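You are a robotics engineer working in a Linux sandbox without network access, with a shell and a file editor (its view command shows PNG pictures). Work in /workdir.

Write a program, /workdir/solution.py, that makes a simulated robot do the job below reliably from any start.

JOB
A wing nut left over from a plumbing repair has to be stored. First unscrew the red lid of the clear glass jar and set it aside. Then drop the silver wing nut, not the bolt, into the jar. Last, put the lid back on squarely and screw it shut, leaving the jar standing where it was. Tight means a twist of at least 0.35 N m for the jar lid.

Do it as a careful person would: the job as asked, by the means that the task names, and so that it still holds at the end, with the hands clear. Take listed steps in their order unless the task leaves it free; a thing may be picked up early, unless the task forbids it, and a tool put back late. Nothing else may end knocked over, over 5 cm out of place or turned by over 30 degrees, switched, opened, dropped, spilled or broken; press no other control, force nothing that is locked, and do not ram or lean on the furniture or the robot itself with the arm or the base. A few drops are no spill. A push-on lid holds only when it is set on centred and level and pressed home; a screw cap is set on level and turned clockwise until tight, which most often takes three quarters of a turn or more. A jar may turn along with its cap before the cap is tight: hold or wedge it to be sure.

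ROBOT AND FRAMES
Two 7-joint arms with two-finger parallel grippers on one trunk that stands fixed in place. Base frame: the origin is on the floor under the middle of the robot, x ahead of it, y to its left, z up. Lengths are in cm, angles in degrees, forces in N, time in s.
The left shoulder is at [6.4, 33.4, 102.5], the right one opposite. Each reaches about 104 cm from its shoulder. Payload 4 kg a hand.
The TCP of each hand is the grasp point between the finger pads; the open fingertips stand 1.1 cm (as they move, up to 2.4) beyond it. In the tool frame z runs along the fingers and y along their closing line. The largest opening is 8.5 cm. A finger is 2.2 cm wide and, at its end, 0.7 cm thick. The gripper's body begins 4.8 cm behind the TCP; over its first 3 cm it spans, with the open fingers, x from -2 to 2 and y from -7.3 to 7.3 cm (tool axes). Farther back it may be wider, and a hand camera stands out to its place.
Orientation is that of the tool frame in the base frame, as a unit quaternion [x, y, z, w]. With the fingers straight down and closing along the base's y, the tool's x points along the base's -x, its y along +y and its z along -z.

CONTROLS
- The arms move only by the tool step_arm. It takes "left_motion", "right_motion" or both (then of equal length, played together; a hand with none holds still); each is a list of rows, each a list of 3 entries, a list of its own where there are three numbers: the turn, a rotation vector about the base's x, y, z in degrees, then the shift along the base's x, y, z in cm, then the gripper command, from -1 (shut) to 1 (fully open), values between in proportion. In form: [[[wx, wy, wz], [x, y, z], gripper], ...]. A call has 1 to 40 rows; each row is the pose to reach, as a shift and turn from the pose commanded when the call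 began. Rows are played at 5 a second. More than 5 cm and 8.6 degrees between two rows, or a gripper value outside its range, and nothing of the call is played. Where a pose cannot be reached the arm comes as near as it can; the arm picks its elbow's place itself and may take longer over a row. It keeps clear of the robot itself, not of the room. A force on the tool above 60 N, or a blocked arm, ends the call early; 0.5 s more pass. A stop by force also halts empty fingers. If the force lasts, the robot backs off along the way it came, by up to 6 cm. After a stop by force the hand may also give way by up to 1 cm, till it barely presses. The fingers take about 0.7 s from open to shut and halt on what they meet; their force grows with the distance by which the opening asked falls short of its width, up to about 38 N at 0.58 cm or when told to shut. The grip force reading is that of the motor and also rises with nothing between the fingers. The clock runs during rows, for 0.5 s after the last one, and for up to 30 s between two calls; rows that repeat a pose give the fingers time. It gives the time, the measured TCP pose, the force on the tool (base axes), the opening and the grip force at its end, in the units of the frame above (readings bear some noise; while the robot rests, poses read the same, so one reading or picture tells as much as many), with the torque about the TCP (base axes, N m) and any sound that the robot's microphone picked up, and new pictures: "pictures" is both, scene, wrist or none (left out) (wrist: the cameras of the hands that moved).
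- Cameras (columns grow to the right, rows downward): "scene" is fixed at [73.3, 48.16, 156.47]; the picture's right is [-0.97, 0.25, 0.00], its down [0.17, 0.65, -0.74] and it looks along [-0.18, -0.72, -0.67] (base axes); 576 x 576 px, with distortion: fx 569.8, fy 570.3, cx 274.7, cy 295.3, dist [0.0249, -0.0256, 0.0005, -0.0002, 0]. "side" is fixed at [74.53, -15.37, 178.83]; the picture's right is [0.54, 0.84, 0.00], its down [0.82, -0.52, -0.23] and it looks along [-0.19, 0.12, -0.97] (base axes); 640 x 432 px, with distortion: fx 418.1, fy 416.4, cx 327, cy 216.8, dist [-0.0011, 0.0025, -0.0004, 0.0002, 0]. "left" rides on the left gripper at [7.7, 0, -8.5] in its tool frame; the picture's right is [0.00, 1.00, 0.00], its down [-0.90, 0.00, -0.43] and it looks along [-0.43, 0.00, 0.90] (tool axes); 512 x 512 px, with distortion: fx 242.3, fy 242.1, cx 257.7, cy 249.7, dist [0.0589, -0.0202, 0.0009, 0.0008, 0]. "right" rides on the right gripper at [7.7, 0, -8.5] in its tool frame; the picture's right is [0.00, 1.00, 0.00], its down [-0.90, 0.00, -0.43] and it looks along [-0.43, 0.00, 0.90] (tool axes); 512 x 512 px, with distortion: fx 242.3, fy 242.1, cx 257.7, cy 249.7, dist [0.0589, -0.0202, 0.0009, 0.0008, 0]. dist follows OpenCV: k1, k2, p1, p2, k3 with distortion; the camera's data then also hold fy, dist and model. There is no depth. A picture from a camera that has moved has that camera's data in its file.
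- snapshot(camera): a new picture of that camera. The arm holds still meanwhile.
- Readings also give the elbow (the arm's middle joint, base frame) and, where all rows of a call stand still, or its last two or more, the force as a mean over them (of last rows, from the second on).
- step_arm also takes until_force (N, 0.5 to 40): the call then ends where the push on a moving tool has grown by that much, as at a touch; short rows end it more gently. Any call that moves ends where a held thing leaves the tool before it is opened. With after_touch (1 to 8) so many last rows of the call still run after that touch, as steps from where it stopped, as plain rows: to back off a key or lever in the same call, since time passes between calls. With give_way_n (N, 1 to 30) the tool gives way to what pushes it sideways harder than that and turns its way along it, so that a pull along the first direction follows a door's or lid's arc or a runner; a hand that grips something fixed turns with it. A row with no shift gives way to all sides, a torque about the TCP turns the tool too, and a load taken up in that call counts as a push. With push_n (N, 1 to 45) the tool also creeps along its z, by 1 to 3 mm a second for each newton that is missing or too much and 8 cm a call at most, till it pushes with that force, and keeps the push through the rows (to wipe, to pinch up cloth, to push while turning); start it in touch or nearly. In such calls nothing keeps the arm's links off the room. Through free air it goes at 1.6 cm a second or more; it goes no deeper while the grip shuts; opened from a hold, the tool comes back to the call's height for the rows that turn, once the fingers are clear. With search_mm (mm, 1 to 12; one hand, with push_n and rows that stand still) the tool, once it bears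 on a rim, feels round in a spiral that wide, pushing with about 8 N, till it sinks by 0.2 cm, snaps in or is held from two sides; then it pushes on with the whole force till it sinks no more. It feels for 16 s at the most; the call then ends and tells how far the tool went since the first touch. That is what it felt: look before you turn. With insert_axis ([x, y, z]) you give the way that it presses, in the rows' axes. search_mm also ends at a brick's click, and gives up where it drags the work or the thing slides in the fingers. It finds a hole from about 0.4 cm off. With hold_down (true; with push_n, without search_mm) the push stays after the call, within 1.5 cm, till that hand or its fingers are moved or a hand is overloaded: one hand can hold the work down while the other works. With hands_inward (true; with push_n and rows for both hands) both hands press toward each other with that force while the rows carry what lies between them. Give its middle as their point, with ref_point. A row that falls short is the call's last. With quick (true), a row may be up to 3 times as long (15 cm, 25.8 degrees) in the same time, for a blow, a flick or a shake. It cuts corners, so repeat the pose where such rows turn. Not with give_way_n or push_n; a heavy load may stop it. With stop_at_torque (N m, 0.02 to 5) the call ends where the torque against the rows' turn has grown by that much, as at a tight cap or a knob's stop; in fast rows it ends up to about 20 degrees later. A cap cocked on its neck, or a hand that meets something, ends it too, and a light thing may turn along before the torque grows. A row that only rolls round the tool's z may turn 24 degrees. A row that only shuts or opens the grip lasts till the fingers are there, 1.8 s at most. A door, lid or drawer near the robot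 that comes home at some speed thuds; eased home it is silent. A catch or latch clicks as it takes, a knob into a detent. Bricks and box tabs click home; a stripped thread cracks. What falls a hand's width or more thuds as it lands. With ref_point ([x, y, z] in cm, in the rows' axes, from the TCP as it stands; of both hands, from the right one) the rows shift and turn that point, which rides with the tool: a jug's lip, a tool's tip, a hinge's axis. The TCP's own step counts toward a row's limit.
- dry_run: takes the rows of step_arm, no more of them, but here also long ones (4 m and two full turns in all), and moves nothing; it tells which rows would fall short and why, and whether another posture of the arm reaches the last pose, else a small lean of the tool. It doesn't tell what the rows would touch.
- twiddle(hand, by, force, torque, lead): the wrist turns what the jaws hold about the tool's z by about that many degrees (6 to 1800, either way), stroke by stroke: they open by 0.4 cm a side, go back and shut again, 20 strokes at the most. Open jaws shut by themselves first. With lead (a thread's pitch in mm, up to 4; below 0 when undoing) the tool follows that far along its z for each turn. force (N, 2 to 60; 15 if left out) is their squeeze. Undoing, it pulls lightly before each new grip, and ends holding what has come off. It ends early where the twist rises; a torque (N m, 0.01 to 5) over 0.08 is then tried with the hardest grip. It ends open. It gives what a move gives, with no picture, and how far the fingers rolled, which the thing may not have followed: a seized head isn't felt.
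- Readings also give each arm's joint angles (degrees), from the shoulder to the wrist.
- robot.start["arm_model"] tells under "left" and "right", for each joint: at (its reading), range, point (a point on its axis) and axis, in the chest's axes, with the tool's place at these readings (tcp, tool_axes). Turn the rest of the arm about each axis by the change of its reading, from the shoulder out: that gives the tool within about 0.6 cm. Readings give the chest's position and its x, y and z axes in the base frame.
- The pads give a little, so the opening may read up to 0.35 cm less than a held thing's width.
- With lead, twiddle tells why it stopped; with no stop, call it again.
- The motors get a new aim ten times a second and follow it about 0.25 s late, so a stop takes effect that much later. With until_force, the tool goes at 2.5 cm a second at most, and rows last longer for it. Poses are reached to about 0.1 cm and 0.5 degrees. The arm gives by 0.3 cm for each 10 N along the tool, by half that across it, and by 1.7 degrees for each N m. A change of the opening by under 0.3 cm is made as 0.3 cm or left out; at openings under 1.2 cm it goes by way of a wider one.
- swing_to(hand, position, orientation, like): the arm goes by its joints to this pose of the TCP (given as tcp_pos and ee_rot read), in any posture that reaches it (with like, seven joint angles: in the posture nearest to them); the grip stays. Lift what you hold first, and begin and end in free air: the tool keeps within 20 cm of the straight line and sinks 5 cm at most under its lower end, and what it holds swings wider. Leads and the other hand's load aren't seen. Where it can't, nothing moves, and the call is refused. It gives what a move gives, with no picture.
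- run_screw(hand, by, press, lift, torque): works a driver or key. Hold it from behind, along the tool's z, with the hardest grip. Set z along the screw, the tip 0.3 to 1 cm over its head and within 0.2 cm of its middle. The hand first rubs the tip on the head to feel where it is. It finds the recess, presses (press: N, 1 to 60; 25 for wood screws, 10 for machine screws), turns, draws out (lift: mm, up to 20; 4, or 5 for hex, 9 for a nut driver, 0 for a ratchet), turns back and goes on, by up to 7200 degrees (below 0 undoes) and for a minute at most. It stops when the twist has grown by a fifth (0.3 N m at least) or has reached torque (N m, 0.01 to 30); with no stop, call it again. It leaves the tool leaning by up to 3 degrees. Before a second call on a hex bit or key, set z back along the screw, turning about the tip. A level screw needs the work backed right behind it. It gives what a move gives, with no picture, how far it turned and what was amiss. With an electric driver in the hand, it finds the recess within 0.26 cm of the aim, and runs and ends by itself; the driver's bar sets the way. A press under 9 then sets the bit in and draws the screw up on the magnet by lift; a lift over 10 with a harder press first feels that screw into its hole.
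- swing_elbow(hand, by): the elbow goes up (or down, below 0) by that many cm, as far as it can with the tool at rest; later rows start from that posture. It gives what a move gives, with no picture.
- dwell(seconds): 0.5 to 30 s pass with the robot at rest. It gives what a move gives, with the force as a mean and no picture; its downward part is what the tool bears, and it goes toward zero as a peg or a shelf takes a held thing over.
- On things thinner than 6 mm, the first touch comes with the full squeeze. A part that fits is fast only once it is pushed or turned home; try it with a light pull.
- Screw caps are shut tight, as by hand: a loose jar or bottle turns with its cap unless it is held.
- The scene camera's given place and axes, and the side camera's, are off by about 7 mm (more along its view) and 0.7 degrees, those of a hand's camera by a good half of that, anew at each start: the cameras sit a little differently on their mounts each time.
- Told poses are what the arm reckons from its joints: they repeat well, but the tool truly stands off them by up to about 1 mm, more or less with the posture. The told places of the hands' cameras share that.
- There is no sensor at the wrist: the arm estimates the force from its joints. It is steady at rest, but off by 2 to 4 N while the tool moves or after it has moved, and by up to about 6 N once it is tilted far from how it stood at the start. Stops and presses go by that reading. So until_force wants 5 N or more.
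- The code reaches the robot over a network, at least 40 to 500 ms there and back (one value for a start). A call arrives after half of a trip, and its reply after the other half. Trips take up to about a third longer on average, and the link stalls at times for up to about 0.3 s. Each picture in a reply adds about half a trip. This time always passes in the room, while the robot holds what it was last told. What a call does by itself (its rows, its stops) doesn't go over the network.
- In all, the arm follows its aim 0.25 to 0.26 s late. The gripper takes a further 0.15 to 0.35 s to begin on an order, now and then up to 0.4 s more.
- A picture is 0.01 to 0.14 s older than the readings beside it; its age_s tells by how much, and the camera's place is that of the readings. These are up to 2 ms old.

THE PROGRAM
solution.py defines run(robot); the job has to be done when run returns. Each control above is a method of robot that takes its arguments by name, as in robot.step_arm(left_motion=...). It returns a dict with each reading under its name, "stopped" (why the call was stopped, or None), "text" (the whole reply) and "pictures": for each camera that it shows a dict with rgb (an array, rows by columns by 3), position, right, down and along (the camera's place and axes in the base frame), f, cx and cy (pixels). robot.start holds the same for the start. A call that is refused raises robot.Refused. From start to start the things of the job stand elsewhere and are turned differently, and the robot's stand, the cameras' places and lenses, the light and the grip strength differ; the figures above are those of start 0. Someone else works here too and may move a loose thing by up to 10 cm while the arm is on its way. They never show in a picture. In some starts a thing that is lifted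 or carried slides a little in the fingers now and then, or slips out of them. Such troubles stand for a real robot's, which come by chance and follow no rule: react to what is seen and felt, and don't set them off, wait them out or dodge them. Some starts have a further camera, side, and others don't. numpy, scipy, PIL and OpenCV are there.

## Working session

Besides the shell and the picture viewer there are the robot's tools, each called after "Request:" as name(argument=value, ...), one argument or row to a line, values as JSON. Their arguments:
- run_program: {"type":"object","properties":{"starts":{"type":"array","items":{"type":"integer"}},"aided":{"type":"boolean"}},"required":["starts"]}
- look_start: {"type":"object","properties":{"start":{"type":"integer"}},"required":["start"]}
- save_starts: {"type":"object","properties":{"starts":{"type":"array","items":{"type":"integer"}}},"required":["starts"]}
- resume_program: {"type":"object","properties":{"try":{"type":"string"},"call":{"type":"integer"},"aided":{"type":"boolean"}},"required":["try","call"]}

Start 0 reads:
time_s: 0.0
left_tcp_pos: [36.74, 8.19, 117.03]
left_ee_rot: [0.0, 1.0, 0.0, 0.001]
left_ft_force: [0.0, 0.0, 0.0]
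left_torque: [0.0, 0.0, 0.0]
left_opening: 8.52
left_gripper_force: 0.2
left_joint angles: [44.3, 11.3, 7.4, 71.0, -1.4, 97.7, 142.7]
left_elbow: [12.31, 27.61, 143.7]
right_tcp_pos: [40.24, -22.21, 111.39]
right_ee_rot: [-0.001, 1.0, 0.001, 0.0]
right_ft_force: [0.0, 0.0, 0.0]
right_torque: [0.0, 0.0, 0.0]
right_opening: 8.52
right_gripper_force: 0.0
right_joint angles: [-38.4, 19.7, -77.4, 85.9, 19.1, 89.6, 141.7]
right_elbow: [16.01, -42.3, 142.3]
chest position: [0.01, -0.0, 102.46]
chest axes: [[1.0, 0.0, 0.0], [0.0, 1.0, 0.0], [0.0, 0.0, 1.0]]
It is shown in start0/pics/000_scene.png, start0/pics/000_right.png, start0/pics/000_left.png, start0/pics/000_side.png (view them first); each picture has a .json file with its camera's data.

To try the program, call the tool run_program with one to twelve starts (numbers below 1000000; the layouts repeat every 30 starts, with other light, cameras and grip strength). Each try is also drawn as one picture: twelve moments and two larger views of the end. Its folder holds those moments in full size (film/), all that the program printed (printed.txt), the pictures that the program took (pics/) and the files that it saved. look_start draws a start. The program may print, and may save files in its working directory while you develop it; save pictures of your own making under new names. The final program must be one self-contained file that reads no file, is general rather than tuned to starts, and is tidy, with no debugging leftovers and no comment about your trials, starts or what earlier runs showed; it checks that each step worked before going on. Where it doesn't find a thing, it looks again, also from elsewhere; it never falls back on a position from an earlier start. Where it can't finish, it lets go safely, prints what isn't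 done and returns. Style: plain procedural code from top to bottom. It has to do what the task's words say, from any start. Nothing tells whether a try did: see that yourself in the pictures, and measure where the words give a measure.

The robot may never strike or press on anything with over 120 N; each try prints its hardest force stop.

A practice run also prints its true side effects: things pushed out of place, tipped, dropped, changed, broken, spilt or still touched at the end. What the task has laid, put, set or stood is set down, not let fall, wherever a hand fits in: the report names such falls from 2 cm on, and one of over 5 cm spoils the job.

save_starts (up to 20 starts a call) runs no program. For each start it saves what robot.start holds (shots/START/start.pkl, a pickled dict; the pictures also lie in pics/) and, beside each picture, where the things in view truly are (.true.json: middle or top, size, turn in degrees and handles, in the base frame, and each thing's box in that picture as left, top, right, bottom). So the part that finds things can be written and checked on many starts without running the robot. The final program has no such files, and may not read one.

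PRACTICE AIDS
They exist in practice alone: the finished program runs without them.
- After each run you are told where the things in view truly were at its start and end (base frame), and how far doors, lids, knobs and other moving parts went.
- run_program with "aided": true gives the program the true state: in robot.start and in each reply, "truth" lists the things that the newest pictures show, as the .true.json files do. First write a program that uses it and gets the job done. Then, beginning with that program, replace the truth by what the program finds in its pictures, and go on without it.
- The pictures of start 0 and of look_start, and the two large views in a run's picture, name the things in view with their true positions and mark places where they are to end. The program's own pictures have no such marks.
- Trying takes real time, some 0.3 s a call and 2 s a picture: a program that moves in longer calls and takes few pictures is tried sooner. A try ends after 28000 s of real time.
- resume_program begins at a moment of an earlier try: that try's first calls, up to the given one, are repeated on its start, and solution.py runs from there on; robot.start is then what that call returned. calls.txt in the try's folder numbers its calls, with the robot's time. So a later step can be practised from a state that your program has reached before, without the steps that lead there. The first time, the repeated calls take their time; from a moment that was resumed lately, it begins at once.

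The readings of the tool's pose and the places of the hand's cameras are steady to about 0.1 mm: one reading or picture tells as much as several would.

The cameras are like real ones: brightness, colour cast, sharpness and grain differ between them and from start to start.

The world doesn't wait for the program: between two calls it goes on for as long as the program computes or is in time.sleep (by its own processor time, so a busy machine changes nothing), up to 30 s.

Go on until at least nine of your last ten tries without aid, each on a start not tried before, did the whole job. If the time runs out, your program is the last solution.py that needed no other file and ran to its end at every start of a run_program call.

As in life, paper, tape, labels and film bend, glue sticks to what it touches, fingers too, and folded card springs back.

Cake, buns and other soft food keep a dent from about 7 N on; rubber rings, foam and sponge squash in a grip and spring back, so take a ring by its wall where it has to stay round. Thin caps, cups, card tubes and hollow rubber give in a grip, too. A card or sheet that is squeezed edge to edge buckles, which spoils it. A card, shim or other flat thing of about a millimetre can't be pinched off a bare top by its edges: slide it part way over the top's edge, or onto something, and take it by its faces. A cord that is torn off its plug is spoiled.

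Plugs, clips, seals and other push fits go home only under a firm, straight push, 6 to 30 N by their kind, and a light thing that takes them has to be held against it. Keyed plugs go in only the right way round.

```bash
cd /workdir; ls -laR . | head -50; cat start0/pics/*.json; nproc; free -g; python3 -V; pip list 2>/dev/null
```

```text
.:
total 16
drwxr-xr-x  4 agent agent 4096 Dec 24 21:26 .
drwxr-xr-x 22 root  root  4096 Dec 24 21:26 ..
drwxr-xr-x  2 agent agent 4096 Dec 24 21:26 pics
drwxr-xr-x  3 agent agent 4096 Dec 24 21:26 start0

./pics:
total 8
drwxr-xr-x 2 agent agent 4096 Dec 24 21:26 .
drwxr-xr-x 4 agent agent 4096 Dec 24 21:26 ..

./start0:
total 12
drwxr-xr-x 3 agent agent 4096 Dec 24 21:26 .
drwxr-xr-x 4 agent agent 4096 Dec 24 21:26 ..
drwxr-xr-x 2 agent agent 4096 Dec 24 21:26 pics

./start0/pics:
total 1588
drwxr-xr-x 2 agent agent   4096 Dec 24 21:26 .
drwxr-xr-x 3 agent agent   4096 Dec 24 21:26 ..
-rw-r--r-- 1 agent agent    267 Jan  1  1970 000_left.json
-rw-r--r-- 1 agent agent 350812 Jan  1  1970 000_left.png
-rw-r--r-- 1 agent agent    271 Jan  1  1970 000_right.json
-rw-r--r-- 1 agent agent 377421 Jan  1  1970 000_right.png
-rw-r--r-- 1 agent agent    273 Jan  1  1970 000_scene.json
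-rw-r--r-- 1 agent agent 432981 Jan  1  1970 000_scene.png
-rw-r--r-- 1 agent agent    272 Jan  1  1970 000_side.json
-rw-r--r-- 1 agent agent 430874 Jan  1  1970 000_side.png
{"position": [29.1, 8.1, 125.5], "right": [-0.0016, 1.0, 0.0008], "down": [0.9024, 0.0011, 0.4308], "along": [0.4308, 0.0014, -0.9024], "f": 242.3, "cx": 257.7, "cy": 249.7, "fy": 242.1, "dist": [0.0589, -0.0202, 0.0009, 0.0008, 0], "model": "radial", "age_s": 0.031}{"position": [32.67, -22.17, 119.8], "right": [-0.0026, 1.0, 0.0027], "down": [0.9031, 0.0013, 0.4294], "along": [0.4294, 0.0036, -0.9031], "f": 242.3, "cx": 257.7, "cy": 249.7, "fy": 242.1, "dist": [0.0589, -0.0202, 0.0009, 0.0008, 0], "model": "radial", "age_s": 0.014}{"position": [73.3, 48.16, 156.47], "right": [-0.9689, 0.2473, 0.0], "down": [0.1667, 0.6531, -0.7387], "along": [-0.1827, -0.7158, -0.674], "f": 569.8, "cx": 274.7, "cy": 295.3, "fy": 570.3, "dist": [0.0249, -0.0256, 0.0005, -0.0002, 0], "model": "radial", "age_s": 0.018}{"position": [74.53, -15.37, 178.83], "right": [0.5384, 0.8427, 0.0], "down": [0.82, -0.5239, -0.2307], "along": [-0.1944, 0.1242, -0.973], "f": 418.1, "cx": 327.0, "cy": 216.8, "fy": 416.4, "dist": [-0.0011, 0.0025, -0.0004, 0.0002, 0], "model": "radial", "age_s": 0.036}2
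               total        used        free      shared  buff/cache   available
Mem:               3           0           3           0           0           3
Swap:              0           0           0
Python 3.13.15
```

View /workdir/start0/pics/000_scene.png

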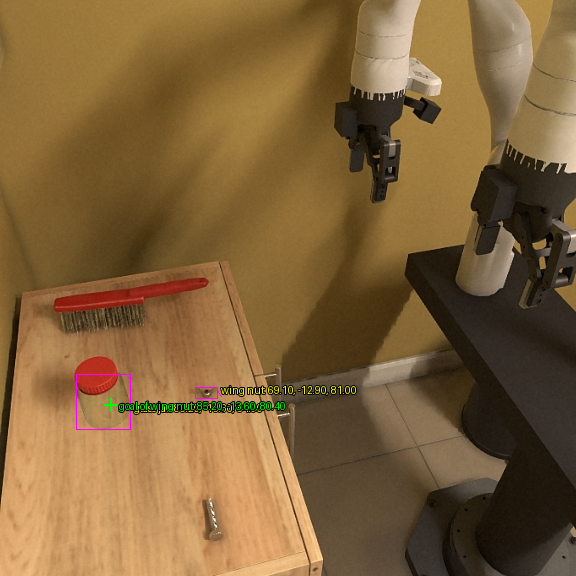

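View /workdir/start0/pics/000_right.png

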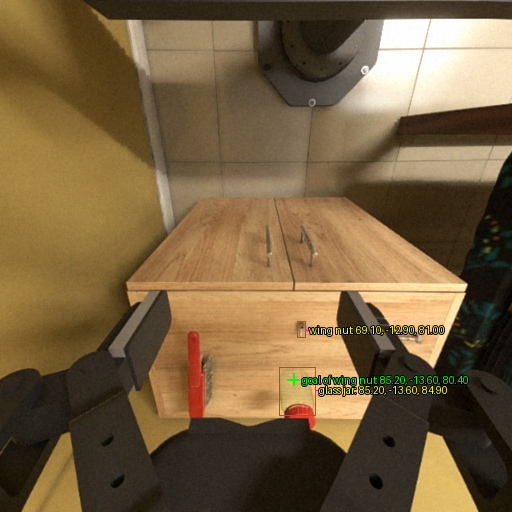

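View /workdir/start0/pics/000_left.png

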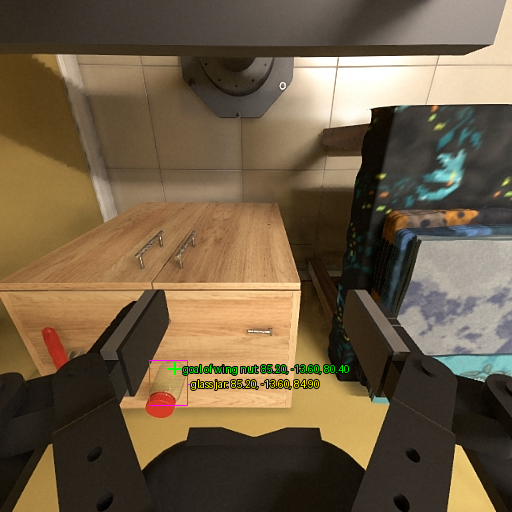

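View /workdir/start0/pics/000_side.png

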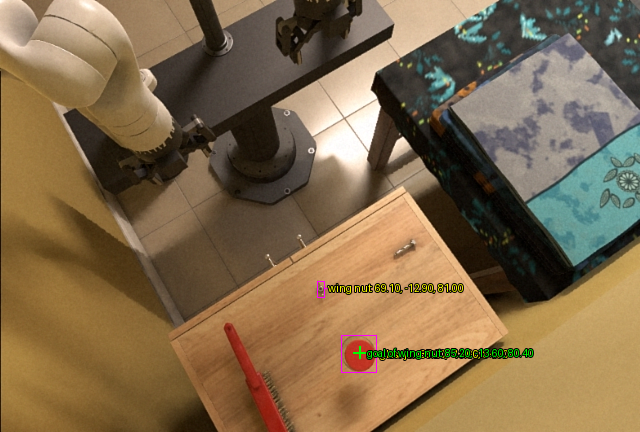

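Request:
save_starts(
  starts=[0,1,2,3,4,5,6,7,8,9,10,11,12,13,14,15,16,17,18,19],
)

```text
shots/0: start.pkl, pics/000_scene.true.json, pics/000_right.true.json, pics/000_left.true.json, pics/000_side.true.json
shots/1: start.pkl, pics/000_scene.true.json, pics/000_right.true.json, pics/000_left.true.json, pics/000_side.true.json
shots/2: start.pkl, pics/000_scene.true.json, pics/000_right.true.json, pics/000_left.true.json, pics/000_side.true.json
shots/3: start.pkl, pics/000_scene.true.json, pics/000_right.true.json, pics/000_left.true.json, pics/000_side.true.json
shots/4: start.pkl, pics/000_scene.true.json, pics/000_right.true.json, pics/000_left.true.json, pics/000_side.true.json
shots/5: start.pkl, pics/000_scene.true.json, pics/000_right.true.json, pics/000_left.true.json, pics/000_side.true.json
shots/6: start.pkl, pics/000_scene.true.json, pics/000_right.true.json, pics/000_left.true.json, pics/000_side.true.json
shots/7: start.pkl, pics/000_scene.true.json, pics/000_right.true.json, pics/000_left.true.json, pics/000_side.true.json
shots/8: start.pkl, pics/000_scene.true.json, pics/000_right.true.json, pics/000_left.true.json, pics/000_side.true.json
shots/9: start.pkl, pics/000_scene.true.json, pics/000_right.true.json, pics/000_left.true.json, pics/000_side.true.json
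shots/10: start.pkl, pics/000_scene.true.json, pics/000_right.true.json, pics/000_left.true.json, pics/000_side.true.json
shots/11: start.pkl, pics/000_scene.true.json, pics/000_right.true.json, pics/000_left.true.json, pics/000_side.true.json
shots/12: start.pkl, pics/000_scene.true.json, pics/000_right.true.json, pics/000_left.true.json, pics/000_side.true.json
shots/13: start.pkl, pics/000_scene.true.json, pics/000_right.true.json, pics/000_left.true.json, pics/000_side.true.json
shots/14: start.pkl, pics/000_scene.true.json, pics/000_right.true.json, pics/000_left.true.json, pics/000_side.true.json
shots/15: start.pkl, pics/000_scene.true.json, pics/000_right.true.json, pics/000_left.true.json, pics/000_side.true.json
shots/16: start.pkl, pics/000_scene.true.json, pics/000_right.true.json, pics/000_left.true.json, pics/000_side.true.json
shots/17: start.pkl, pics/000_scene.true.json, pics/000_right.true.json, pics/000_left.true.json, pics/000_side.true.json
shots/18: start.pkl, pics/000_scene.true.json, pics/000_right.true.json, pics/000_left.true.json, pics/000_side.true.json
shots/19: start.pkl, pics/000_scene.true.json, pics/000_right.true.json, pics/000_left.true.json, pics/000_side.true.json
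```

```bash
cd /workdir; ls; ls shots/0 shots/0/*; python3 -c "import numpy, scipy, cv2, PIL; print(numpy.__version__, scipy.__version__, cv2.__version__, PIL.__version__)"; python3 -c "import matplotlib"; python3 -c "import sklearn";  python3 -c "import torch"; which gcc g++ cc
```

```text
pics
shots
start0
shots/0/start.pkl

shots/0:
pics
start.pkl

shots/0/pics:
000_left.json
000_left.png
000_left.true.json
000_right.json
000_right.png
000_right.true.json
000_scene.json
000_scene.png
000_scene.true.json
000_side.json
000_side.png
000_side.true.json
2.3.5 1.16.1 4.12.0 12.3.0Traceback (most recent call last):
  File "<string>", line 1, in <module>
    import matplotlib
ModuleNotFoundError: No module named 'matplotlib'
Traceback (most recent call last):
  File "<string>", line 1, in <module>
    import sklearn
ModuleNotFoundError: No module named 'sklearn'
Traceback (most recent call last):
  File "<string>", line 1, in <module>
    import torch
ModuleNotFoundError: No module named 'torch'
which: no gcc in (/usr/local/sbin:/usr/local/bin:/usr/sbin:/usr/bin:/sbin:/bin)
which: no g++ in (/usr/local/sbin:/usr/local/bin:/usr/sbin:/usr/bin:/sbin:/bin)
which: no cc in (/usr/local/sbin:/usr/local/bin:/usr/sbin:/usr/bin:/sbin:/bin)
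```

```bash
cd /workdir; cat shots/0/pics/*.true.json; echo; python3 -c "
import pickle
s=pickle.load(open('shots/0/start.pkl','rb'))
for k,v in s.items():
    if k=='pictures':
        for c,p in v.items(): print(c,{a:(b if a!='rgb' else b.shape) for a,b in p.items()})
    else: print(k,':',v)
"
```

```text
{"time_s": 0.0, "things": [{"name": "glass jar", "centre": [85.2, -13.6, 84.9], "size": [7.2, 7.2, 9.8], "yaw": 163.0, "tilt": 0, "foot_top_z": [80.0, 89.8], "box": [149, 360, 187, 405]}, {"name": "wing nut", "centre": [69.1, -12.9, 81.0], "size": [3.8, 1.2, 1.9], "yaw": 167.0, "tilt": 0, "foot_top_z": [80.0, 81.9]}, {"name": "parts jar", "top": [85.2, -13.6, 80.4], "size": [4.9, 4.9], "yaw": 163.0}]}{"time_s": 0.0, "things": [{"name": "glass jar", "centre": [85.2, -13.6, 84.9], "size": [7.2, 7.2, 9.8], "yaw": 163.0, "tilt": 0, "foot_top_z": [80.0, 89.8], "box": [279, 367, 315, 415]}, {"name": "wing nut", "centre": [69.1, -12.9, 81.0], "size": [3.8, 1.2, 1.9], "yaw": 167.0, "tilt": 0, "foot_top_z": [80.0, 81.9], "box": [297, 321, 305, 337]}, {"name": "parts jar", "top": [85.2, -13.6, 80.4], "size": [4.9, 4.9], "yaw": 163.0}]}{"time_s": 0.0, "things": [{"name": "glass jar", "centre": [85.2, -13.6, 84.9], "size": [7.2, 7.2, 9.8], "yaw": 163.0, "tilt": 0, "foot_top_z": [80.0, 89.8], "box": [76, 374, 130, 429]}, {"name": "wing nut", "centre": [69.1, -12.9, 81.0], "size": [3.8, 1.2, 1.9], "yaw": 167.0, "tilt": 0, "foot_top_z": [80.0, 81.9], "box": [195, 387, 217, 398]}, {"name": "parts jar", "top": [85.2, -13.6, 80.4], "size": [4.9, 4.9], "yaw": 163.0}]}{"time_s": 0.0, "things": [{"name": "glass jar", "centre": [85.2, -13.6, 84.9], "size": [7.2, 7.2, 9.8], "yaw": 163.0, "tilt": 0, "foot_top_z": [80.0, 89.8], "box": [341, 335, 376, 372]}, {"name": "wing nut", "centre": [69.1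, -12.9, 81.0], "size": [3.8, 1.2, 1.9], "yaw": 167.0, "tilt": 0, "foot_top_z": [80.0, 81.9], "box": [317, 281, 324, 297]}, {"name": "parts jar", "top": [85.2, -13.6, 80.4], "size": [4.9, 4.9], "yaw": 163.0}]}
stopped : None
text : time_s: 0.0
left_tcp_pos: [36.74, 8.19, 117.03]
left_ee_rot: [0.0, 1.0, 0.0, 0.001]
left_ft_force: [0.0, 0.0, 0.0]
left_torque: [0.0, 0.0, 0.0]
left_opening: 8.52
left_gripper_force: 0.2
left_joint angles: [44.3, 11.3, 7.4, 71.0, -1.4, 97.7, 142.7]
left_elbow: [12.31, 27.61, 143.7]
right_tcp_pos: [40.24, -22.21, 111.39]
right_ee_rot: [-0.001, 1.0, 0.001, 0.0]
right_ft_force: [0.0, 0.0, 0.0]
right_torque: [0.0, 0.0, 0.0]
right_opening: 8.52
right_gripper_force: 0.0
right_joint angles: [-38.4, 19.7, -77.4, 85.9, 19.1, 89.6, 141.7]
right_elbow: [16.01, -42.3, 142.3]
chest position: [0.01, -0.0, 102.46]
chest axes: [[1.0, 0.0, 0.0], [0.0, 1.0, 0.0], [0.0, 0.0, 1.0]]
time_s : 0.0
left_tcp_pos : [36.74, 8.19, 117.03]
left_ee_rot : [0.0, 1.0, 0.0, 0.001]
left_ft_force : [0.0, 0.0, 0.0]
left_torque : [0.0, 0.0, 0.0]
left_opening : 8.52
left_gripper_force : 0.2
left_joint angles : [44.3, 11.3, 7.4, 71.0, -1.4, 97.7, 142.7]
left_elbow : [12.31, 27.61, 143.7]
right_tcp_pos : [40.24, -22.21, 111.39]
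right_ee_rot : [-0.001, 1.0, 0.001, 0.0]
right_ft_force : [0.0, 0.0, 0.0]
right_torque : [0.0, 0.0, 0.0]
right_opening : 8.52
right_gripper_force : 0.0
right_joint angles : [-38.4, 19.7, -77.4, 85.9, 19.1, 89.6, 141.7]
right_elbow : [16.01, -42.3, 142.3]
chest position : [0.01, -0.0, 102.46]
chest axes : [[1.0, 0.0, 0.0], [0.0, 1.0, 0.0], [0.0, 0.0, 1.0]]
scene {'position': array([ 73.3 ,  48.16, 156.47]), 'right': array([-0.9689,  0.2473,  0.    ]), 'down': array([ 0.1667,  0.6531, -0.7387]), 'along': array([-0.1827, -0.7158, -0.674 ]), 'f': 569.8, 'cx': 274.7, 'cy': 295.3, 'fy': 570.3, 'dist': array([ 0.0249, -0.0256,  0.0005, -0.0002,  0.    ]), 'model': 'radial', 'age_s': 0.018, 'rgb': (576, 576, 3)}
right {'position': array([ 32.67, -22.17, 119.8 ]), 'right': array([-0.0026,  1.    ,  0.0027]), 'down': array([0.9031, 0.0013, 0.4294]), 'along': array([ 0.4294,  0.0036, -0.9031]), 'f': 242.3, 'cx': 257.7, 'cy': 249.7, 'fy': 242.1, 'dist': array([ 0.0589, -0.0202,  0.0009,  0.0008,  0.    ]), 'model': 'radial', 'age_s': 0.014, 'rgb': (512, 512, 3)}
left {'position': array([ 29.1,   8.1, 125.5]), 'right': array([-1.6e-03,  1.0e+00,  8.0e-04]), 'down': array([0.9024, 0.0011, 0.4308]), 'along': array([ 0.4308,  0.0014, -0.9024]), 'f': 242.3, 'cx': 257.7, 'cy': 249.7, 'fy': 242.1, 'dist': array([ 0.0589, -0.0202,  0.0009,  0.0008,  0.    ]), 'model': 'radial', 'age_s': 0.031, 'rgb': (512, 512, 3)}
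side {'position': array([ 74.53, -15.37, 178.83]), 'right': array([0.5384, 0.8427, 0.    ]), 'down': array([ 0.82  , -0.5239, -0.2307]), 'along': array([-0.1944,  0.1242, -0.973 ]), 'f': 418.1, 'cx': 327.0, 'cy': 216.8, 'fy': 416.4, 'dist': array([-0.0011,  0.0025, -0.0004,  0.0002,  0.    ]), 'model': 'radial', 'age_s': 0.036, 'rgb': (432, 640, 3)}
arm_model : {'left': {'at': [44.31, 11.3, 7.39, 71.01, -1.44, 97.73, 142.71], 'range': [[-175.0, 175.0], [-126.0, 126.0], [-175.0, 175.0], [2.0, 145.0], [-175.0, 175.0], [-117.0, 117.0], [-175.0, 175.0]], 'point': [[6.0, 33.0, -12.84], [6.38, 33.38, 0.0], [9.77, 30.96, 20.63], [12.33, 27.58, 41.25], [28.39, 14.57, 44.05], [36.73, 8.2, 45.49], [36.74, 8.18, 28.74]], 'axis': [[0.0, 0.0, -1.0], [0.6985, 0.7156, 0.0], [0.1402, -0.1368, 0.9806], [0.6024, 0.7978, 0.0252], [0.7886, -0.5998, 0.1355], [0.6053, 0.796, 0.0003], [0.0009, -0.0003, -1.0]], 'slides': [False, False, False, False, False, False, False], 'tcp': [36.75, 8.18, 14.54], 'tool_axes': [[-1.0, -0.0006, -0.0009], [-0.0006, 1.0, -0.0003], [0.0009, -0.0003, -1.0]]}, 'right': {'at': [-38.43, 19.69, -77.43, 85.93, 19.12, 89.61, 141.71], 'range': [[-175.0, 175.0], [-126.0, 126.0], [-175.0, 175.0], [2.0, 145.0], [-175.0, 175.0], [-117.0, 117.0], [-175.0, 175.0]], 'point': [[6.0, -33.0, -12.84], [5.67, -33.42, 0.0], [10.82, -38.33, 19.81], [16.0, -42.26, 39.83], [31.97, -28.85, 39.9], [40.26, -22.26, 39.84], [40.25, -22.22, 23.09]], 'axis': [[0.0, 0.0, 1.0], [0.6216, 0.7834, 0.0], [-0.264, 0.2094, -0.9415], [-0.5846, 0.7417, 0.3289], [-0.784, -0.6208, 0.0064], [-0.6208, 0.784, 0.0014], [0.0005, -0.0014, 1.0]], 'slides': [False, False, False, False, False, False, False], 'tcp': [40.24, -22.2, 8.89], 'tool_axes': [[-1.0, -0.0014, 0.0005], [-0.0014, 1.0, 0.0014], [-0.0005, 0.0014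, -1.0]]}}
```

```bash
cd /workdir; mkdir -p dev; cat > dev/mont.py <<'E'
import sys
from PIL import Image, ImageDraw
def mont(paths,out,cols=4,w=None,labels=None):
    ims=[Image.open(p).convert('RGB') if isinstance(p,str) else Image.fromarray(p) for p in paths]
    if w: ims=[i.resize((w,int(i.height*w/i.width)),Image.LANCZOS) for i in ims]
    W=max(i.width for i in ims);H=max(i.height for i in ims)
    rows=(len(ims)+cols-1)//cols
    M=Image.new('RGB',(W*cols,H*rows))
    for k,i in enumerate(ims):
        M.paste(i,((k%cols)*W,(k//cols)*H))
        l=labels[k] if labels else (paths[k] if isinstance(paths[k],str) else str(k))
        ImageDraw.Draw(M).text(((k%cols)*W+3,(k//cols)*H+3),l[-45:],fill=(0,255,255))
    M.save(out)
if __name__=='__main__':
    mont(sys.argv[4:],sys.argv[1],int(sys.argv[2]),int(sys.argv[3]) or None)
E
python3 dev/mont.py dev/m1.png 4 480 $(for i in 0 1 2 3 4 5 6 7 8 9 10 11; do echo shots/$i/pics/000_scene.png; done); python3 dev/mont.py dev/m2.png 4 480 $(for i in 12 13 14 15 16 17 18 19; do echo shots/$i/pics/000_scene.png; done)
```

```text
(no output)
```

View /workdir/dev/m1.png

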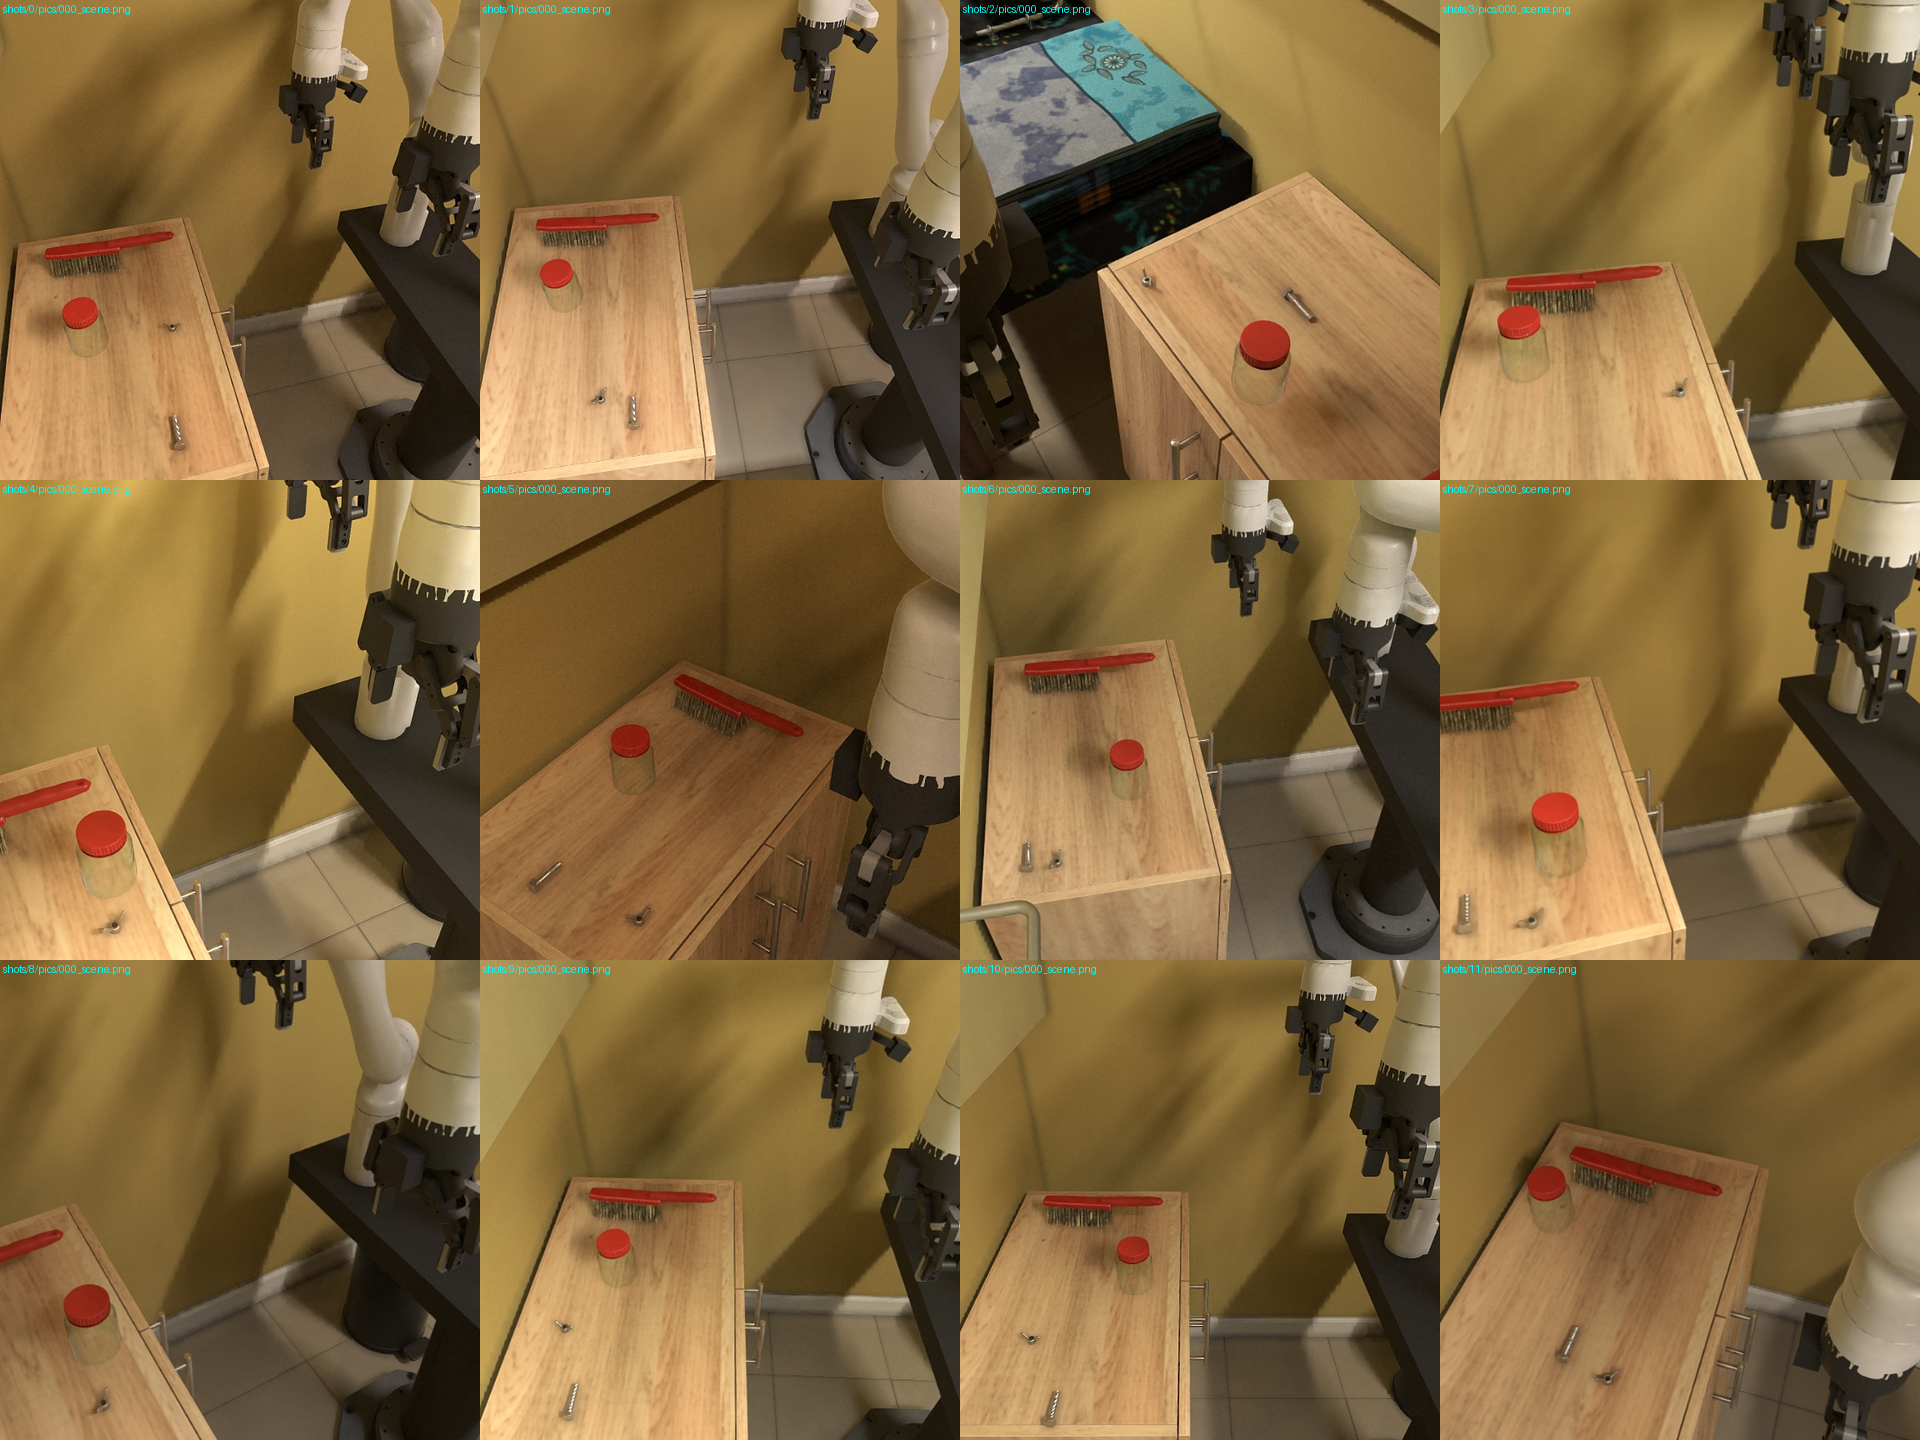

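```bash
cd /workdir; python3 -c "
import pickle,json,glob
for i in range(20):
    s=pickle.load(open(f'shots/{i}/start.pkl','rb'))
    T={}
    seen={}
    for f in glob.glob(f'shots/{i}/pics/*.true.json'):
        for t in json.load(open(f))['things']:
            T[t['name']]=t
            if 'box' in t: seen.setdefault(t['name'],[]).append(f.split('_')[-1][:-10])
    print(i,[(n[:4],t.get('centre'),t['size'],t['yaw'],t.get('tilt'),t.get('foot_top_z')) for n,t in T.items() if n!='parts jar'])
    print('   ',s['left_tcp_pos'],s['right_tcp_pos'],s['chest position'],list(s['pictures']),s['pictures']['left']['f'],s['pictures']['left']['rgb'].shape,s['pictures']['scene']['position'], s['left_joint angles'],s['right_joint angles'])
"; python3 dev/mont.py dev/m3.png 4 480 $(for i in 0 1 2 3 4 5 6 7 8 9 10 11; do echo shots/$i/pics/000_side.png; done);python3 dev/mont.py dev/m4.png 4 480 $(for i in 0 1 2 3 4 5 6 7 8 9 10 11; do echo shots/$i/pics/000_right.png; done)
```

```text
0 [('glas', [85.2, -13.6, 84.9], [7.2, 7.2, 9.8], 163.0, 0, [80.0, 89.8]), ('wing', [69.1, -12.9, 81.0], [3.8, 1.2, 1.9], 167.0, 0, [80.0, 81.9])]
    [36.74, 8.19, 117.03] [40.24, -22.21, 111.39] [0.01, -0.0, 102.46] ['scene', 'right', 'left', 'side'] 242.3 (512, 512, 3) [ 73.3   48.16 156.47] [44.3, 11.3, 7.4, 71.0, -1.4, 97.7, 142.7] [-38.4, 19.7, -77.4, 85.9, 19.1, 89.6, 141.7]
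1 [('glas', [86.1, -18.0, 84.9], [7.2, 7.2, 9.8], 78.0, 0, [80.0, 89.8]), ('wing', [78.4, 5.5, 81.0], [3.8, 1.2, 1.9], -133.0, 0, [80.0, 81.9])]
    [35.55, 12.34, 116.44] [36.89, -27.46, 119.11] [0.01, -0.01, 102.48] ['scene', 'right', 'left', 'side'] 242.3 (512, 512, 3) [ 64.87  43.65 164.8 ] [27.4, 6.8, -8.7, 77.6, 1.0, 95.6, 144.1] [116.0, -23.6, 71.3, 80.9, 23.2, 105.7, 140.4]
2 [('glas', [67.5, -6.2, 84.9], [7.2, 7.2, 9.8], 1.0, 0, [80.0, 89.8]), ('wing', [63.9, 16.5, 81.0], [3.8, 1.2, 1.9], -101.0, 0, [80.0, 81.9]), ('jar ', [67.5, -6.2, 89.4], [6.1, 6.1, 1.5], 1.0, 0, [88.6, 90.1])]
    [34.41, 15.24, 116.85] [35.36, -12.81, 120.12] [-0.01, 0.01, 102.46] ['scene', 'right', 'left', 'side'] 242.3 (512, 512, 3) [ 33.08 -39.86 158.79] [13.8, 3.8, -19.7, 80.4, 1.3, 96.0, 146.7] [34.1, 6.6, -0.2, 70.9, 0.0, 102.3, 145.7]
3 [('glas', [79.0, -3.9, 84.9], [7.2, 7.2, 9.8], -143.0, 0, [80.0, 89.8]), ('wing', [56.1, 6.0, 81.0], [3.8, 1.2, 1.9], 41.0, 0, [80.0, 81.9]), ('bolt', [59.7, 24.0, 80.9], [5.8, 2.0, 1.7], -90.0, 0, [80.0, 81.7])]
    [36.05, 10.55, 114.54] [33.48, -17.2, 119.44] [0.0, 0.01, 102.47] ['scene', 'right', 'left', 'side'] 242.3 (512, 512, 3) [ 67.14  63.71 138.26] [38.0, 8.2, 1.8, 79.2, -0.3, 92.5, 143.9] [32.0, 1.1, 2.4, 78.2, 0.0, 100.8, 150.3]
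4 [('glas', [61.2, -17.4, 84.9], [7.2, 7.2, 9.8], 57.0, 0, [80.0, 89.8]), ('wing', [63.0, -9.7, 81.0], [3.8, 1.2, 1.9], -157.0, 0, [80.0, 81.9]), ('jar ', [61.2, -17.4, 89.4], [6.1, 6.1, 1.5], 57.0, 0, [88.6, 90.1])]
    [37.17, 5.86, 117.41] [30.41, -22.31, 121.9] [-0.0, -0.01, 102.48] ['scene', 'right', 'left', 'side'] 242.3 (512, 512, 3) [ 69.51  38.31 155.9 ] [37.4, 14.3, -5.0, 66.4, 1.3, 99.3, 138.0] [83.6, -10.4, 47.3, 80.6, 7.7, 106.1, 145.1]
5 [('glas', [85.5, -13.9, 84.9], [7.2, 7.2, 9.8], -118.0, 0, [80.0, 89.8]), ('wing', [67.4, 6.9, 81.0], [3.8, 1.2, 1.9], -115.0, 0, [80.0, 81.9])]
    [36.19, 10.34, 116.54] [33.08, -17.86, 119.81] [0.0, -0.01, 102.49] ['scene', 'right', 'left', 'side'] 242.3 (512, 512, 3) [ 29.76  44.05 158.36] [35.2, 8.9, -1.8, 74.8, 0.3, 96.3, 143.0] [32.4, 0.2, 3.5, 78.4, -0.1, 101.4, 151.1]
6 [('glas', [68.7, 6.1, 84.9], [7.2, 7.2, 9.8], 170.0, 0, [80.0, 89.8]), ('wing', [83.0, 20.9, 81.0], [3.8, 1.2, 1.9], -116.0, 0, [80.0, 81.9]), ('jar ', [68.7, 6.1, 89.4], [6.1, 6.1, 1.5], 170.0, 0, [88.6, 90.1]), ('hand', [73.7, -25.0, 83.9], [28.4, 3.6, 7.8], -5.0, 0, [80.0, 87.8])]
    [38.25, 25.55, 116.9] [44.56, -11.1, 108.89] [-0.02, 0.01, 102.47] ['scene', 'right', 'left', 'side'] 242.3 (512, 512, 3) [ 70.8   88.61 178.51] [-50.6, 22.3, -94.2, 79.9, 22.6, 100.8, 140.6] [12.2, 20.1, -25.8, 76.0, 8.6, 85.8, 142.8]
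7 [('glas', [72.8, 2.4, 84.9], [7.2, 7.2, 9.8], 139.0, 0, [80.0, 89.8]), ('wing', [77.7, 12.4, 81.0], [3.8, 1.2, 1.9], -156.0, 0, [80.0, 81.9]), ('jar ', [72.8, 2.4, 89.4], [6.1, 6.1, 1.5], 139.0, 0, [88.6, 90.1])]
    [42.51, 17.45, 113.41] [34.96, -13.93, 119.48] [-0.01, 0.01, 102.5] ['scene', 'right', 'left', 'side'] 242.3 (512, 512, 3) [ 73.92  62.88 145.11] [3.3, 13.0, -26.0, 76.9, 5.7, 91.3, 151.4] [33.2, 5.2, 0.1, 73.7, 0.0, 101.1, 146.8]
8 [('glas', [71.9, -15.7, 84.9], [7.2, 7.2, 9.8], -130.0, 0, [80.0, 89.8]), ('wing', [74.6, -6.0, 81.0], [3.8, 1.2, 1.9], 49.0, 0, [80.0, 81.9])]
    [44.35, 12.04, 113.22] [37.59, -26.5, 119.86] [0.01, -0.01, 102.47] ['scene', 'right', 'left', 'side'] 242.3 (512, 512, 3) [ 82.54  41.12 156.31] [14.7, 18.3, -20.8, 69.8, 6.6, 92.9, 145.7] [124.0, -27.3, 71.0, 78.0, 27.3, 109.3, 134.6]
9 [('glas', [78.8, -12.6, 84.9], [7.2, 7.2, 9.8], 2.0, 0, [80.0, 89.8]), ('wing', [86.5, 0.4, 81.0], [3.8, 1.2, 1.9], 162.0, 0, [80.0, 81.9])]
    [36.22, 10.07, 115.73] [40.95, -21.1, 114.53] [0.0, -0.0, 102.49] ['scene', 'right', 'left', 'side'] 242.3 (512, 512, 3) [ 58.44  49.13 156.79] [24.1, 9.7, -16.1, 75.7, 2.7, 94.8, 140.3] [-25.0, 13.6, -57.0, 79.0, 11.3, 93.2, 149.1]
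10 [('glas', [69.6, -13.9, 84.9], [7.2, 7.2, 9.8], 51.0, 0, [80.0, 89.8]), ('wing', [87.0, 0.5, 81.0], [3.8, 1.2, 1.9], -14.0, 0, [80.0, 81.9])]
    [36.31, 9.95, 119.33] [37.08, -27.23, 118.66] [0.01, -0.01, 102.49] ['scene', 'right', 'left', 'side'] 242.3 (512, 512, 3) [ 59.1   56.63 149.38] [26.1, 10.7, -14.6, 67.9, 2.8, 101.7, 140.1] [119.0, -26.3, 70.0, 81.6, 25.7, 106.2, 136.5]
11 [('glas', [92.2, -20.1, 84.9], [7.2, 7.2, 9.8], -97.0, 0, [80.0, 89.8]), ('wing', [72.6, 5.2, 81.0], [3.8, 1.2, 1.9], 38.0, 0, [80.0, 81.9])]
    [44.3, 12.37, 108.97] [37.24, -27.09, 119.65] [-0.0, -0.0, 102.47] ['scene', 'right', 'left', 'side'] 242.3 (512, 512, 3) [ 52.95  40.45 169.3 ] [12.0, 18.5, -23.3, 77.8, 7.2, 85.1, 145.2] [118.6, -23.9, 72.4, 79.2, 23.8, 106.9, 139.5]
12 [('glas', [57.3, -5.2, 84.9], [7.2, 7.2, 9.8], 85.0, 0, [80.0, 89.8]), ('wing', [70.7, 10.1, 81.0], [3.8, 1.2, 1.9], -75.0, 0, [80.0, 81.9]), ('jar ', [57.3, -5.2, 89.4], [6.1, 6.1, 1.5], 85.0, 0, [88.6, 90.1]), ('hand', [58.7, -20.0, 83.9], [28.4, 3.6, 7.8], -5.0, 0, [80.0, 87.8])]
    [34.6, 14.73, 120.62] [40.89, -21.07, 111.68] [0.02, 0.0, 102.5] ['scene', 'right', 'left', 'side'] 242.3 (512, 512, 3) [ 24.17  47.76 149.99] [25.5, 4.8, -7.8, 72.0, 0.7, 103.2, 146.9] [-31.7, 17.9, -69.1, 83.9, 16.7, 89.5, 143.4]
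13 [('glas', [96.2, -13.3, 84.9], [7.2, 7.2, 9.8], -47.0, 0, [80.0, 89.8]), ('wing', [67.8, 13.9, 81.0], [3.8, 1.2, 1.9], -124.0, 0, [80.0, 81.9])]
    [35.6, 12.17, 116.31] [39.84, -22.93, 114.8] [0.01, 0.02, 102.48] ['scene', 'right', 'left', 'side'] 242.3 (512, 512, 3) [ 36.45  34.88 169.43] [33.0, 6.8, -2.3, 77.8, 0.3, 95.5, 144.8] [-36.2, 14.0, -68.3, 80.7, 13.0, 93.9, 149.4]
14 [('glas', [95.6, -15.0, 84.9], [7.2, 7.2, 9.8], -69.0, 0, [80.0, 89.8]), ('wing', [70.9, 12.6, 81.0], [3.8, 1.2, 1.9], 88.0, 0, [80.0, 81.9])]
    [42.31, 18.05, 111.84] [39.99, -22.72, 118.13] [0.0, 0.0, 102.48] ['scene', 'right', 'left', 'side'] 242.3 (512, 512, 3) [ 39.47  61.3  197.57] [-1.0, 12.9, -30.3, 80.3, 6.5, 88.4, 151.2] [132.9, -18.8, 92.0, 77.0, 19.2, 101.5, 143.2]
15 [('glas', [74.8, 1.8, 84.9], [7.2, 7.2, 9.8], -89.0, 0, [80.0, 89.8]), ('wing', [58.4, 14.9, 81.0], [3.8, 1.2, 1.9], -129.0, 0, [80.0, 81.9]), ('jar ', [74.8, 1.8, 89.4], [6.1, 6.1, 1.5], -89.0, 0, [88.6, 90.1])]
    [39.97, 22.74, 115.07] [43.26, -15.58, 111.22] [0.0, -0.01, 102.49] ['scene', 'right', 'left', 'side'] 242.3 (512, 512, 3) [ 70.91 -42.87 158.12] [-40.3, 21.7, -84.2, 79.9, 21.7, 97.1, 139.5] [0.7, 16.3, -33.7, 78.0, 8.9, 88.4, 146.4]
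16 [('glas', [84.2, -5.9, 84.9], [7.2, 7.2, 9.8], 50.0, 0, [80.0, 89.8]), ('wing', [74.9, 6.5, 81.0], [3.8, 1.2, 1.9], -49.0, 0, [80.0, 81.9])]
    [43.21, 15.73, 112.59] [34.68, -14.53, 118.93] [0.02, -0.0, 102.5] ['scene', 'right', 'left', 'side'] 242.3 (512, 512, 3) [ 57.56  61.87 152.63] [1.2, 15.9, -33.0, 75.8, 8.6, 90.7, 147.1] [32.5, 4.3, -0.1, 75.8, 0.0, 99.9, 147.4]
17 [('glas', [63.9, -24.4, 84.9], [7.2, 7.2, 9.8], -84.0, 0, [80.0, 89.8]), ('wing', [71.3, -5.4, 81.0], [3.8, 1.2, 1.9], 48.0, 0, [80.0, 81.9]), ('jar ', [63.9, -24.4, 89.4], [6.1, 6.1, 1.5], -84.0, 0, [88.6, 90.1]), ('bolt', [80.0, 5.1, 80.9], [5.8, 2.0, 1.7], -90.0, 0, [80.0, 81.7])]
    [53.98, 6.33, 111.39] [33.94, -31.05, 119.04] [0.02, 0.01, 102.47] ['scene', 'right', 'left', 'side'] 242.3 (512, 512, 3) [ 68.92  50.55 142.02] [21.7, 35.8, -18.1, 45.4, 10.6, 100.0, 145.4] [107.9, -29.5, 58.4, 85.3, 26.4, 109.2, 136.0]
18 [('glas', [81.0, -16.4, 84.9], [7.2, 7.2, 9.8], -111.0, 0, [80.0, 89.8]), ('wing', [89.2, 12.0, 81.0], [3.8, 1.2, 1.9], -70.0, 0, [80.0, 81.9])]
    [36.73, 7.75, 119.58] [38.16, -25.7, 117.12] [-0.01, -0.02, 102.47] ['scene', 'right', 'left', 'side'] 242.3 (512, 512, 3) [ 75.29  91.47 164.32] [37.1, 12.6, -2.9, 64.6, 0.6, 102.8, 140.3] [-51.4, 20.3, -91.9, 79.5, 20.6, 100.4, 143.2]
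19 [('glas', [91.2, -3.2, 84.9], [7.2, 7.2, 9.8], 140.0, 0, [80.0, 89.8]), ('wing', [66.9, 12.8, 81.0], [3.8, 1.2, 1.9], -53.0, 0, [80.0, 81.9])]
    [41.61, 19.48, 112.5] [34.77, -14.41, 118.21] [0.0, -0.01, 102.48] ['scene', 'right', 'left', 'side'] 242.3 (512, 512, 3) [ 46.85 -48.72 164.2 ] [-8.1, 12.0, -36.7, 80.9, 7.1, 89.4, 152.0] [32.2, 4.3, -0.5, 77.1, 0.0, 98.6, 147.3]
```

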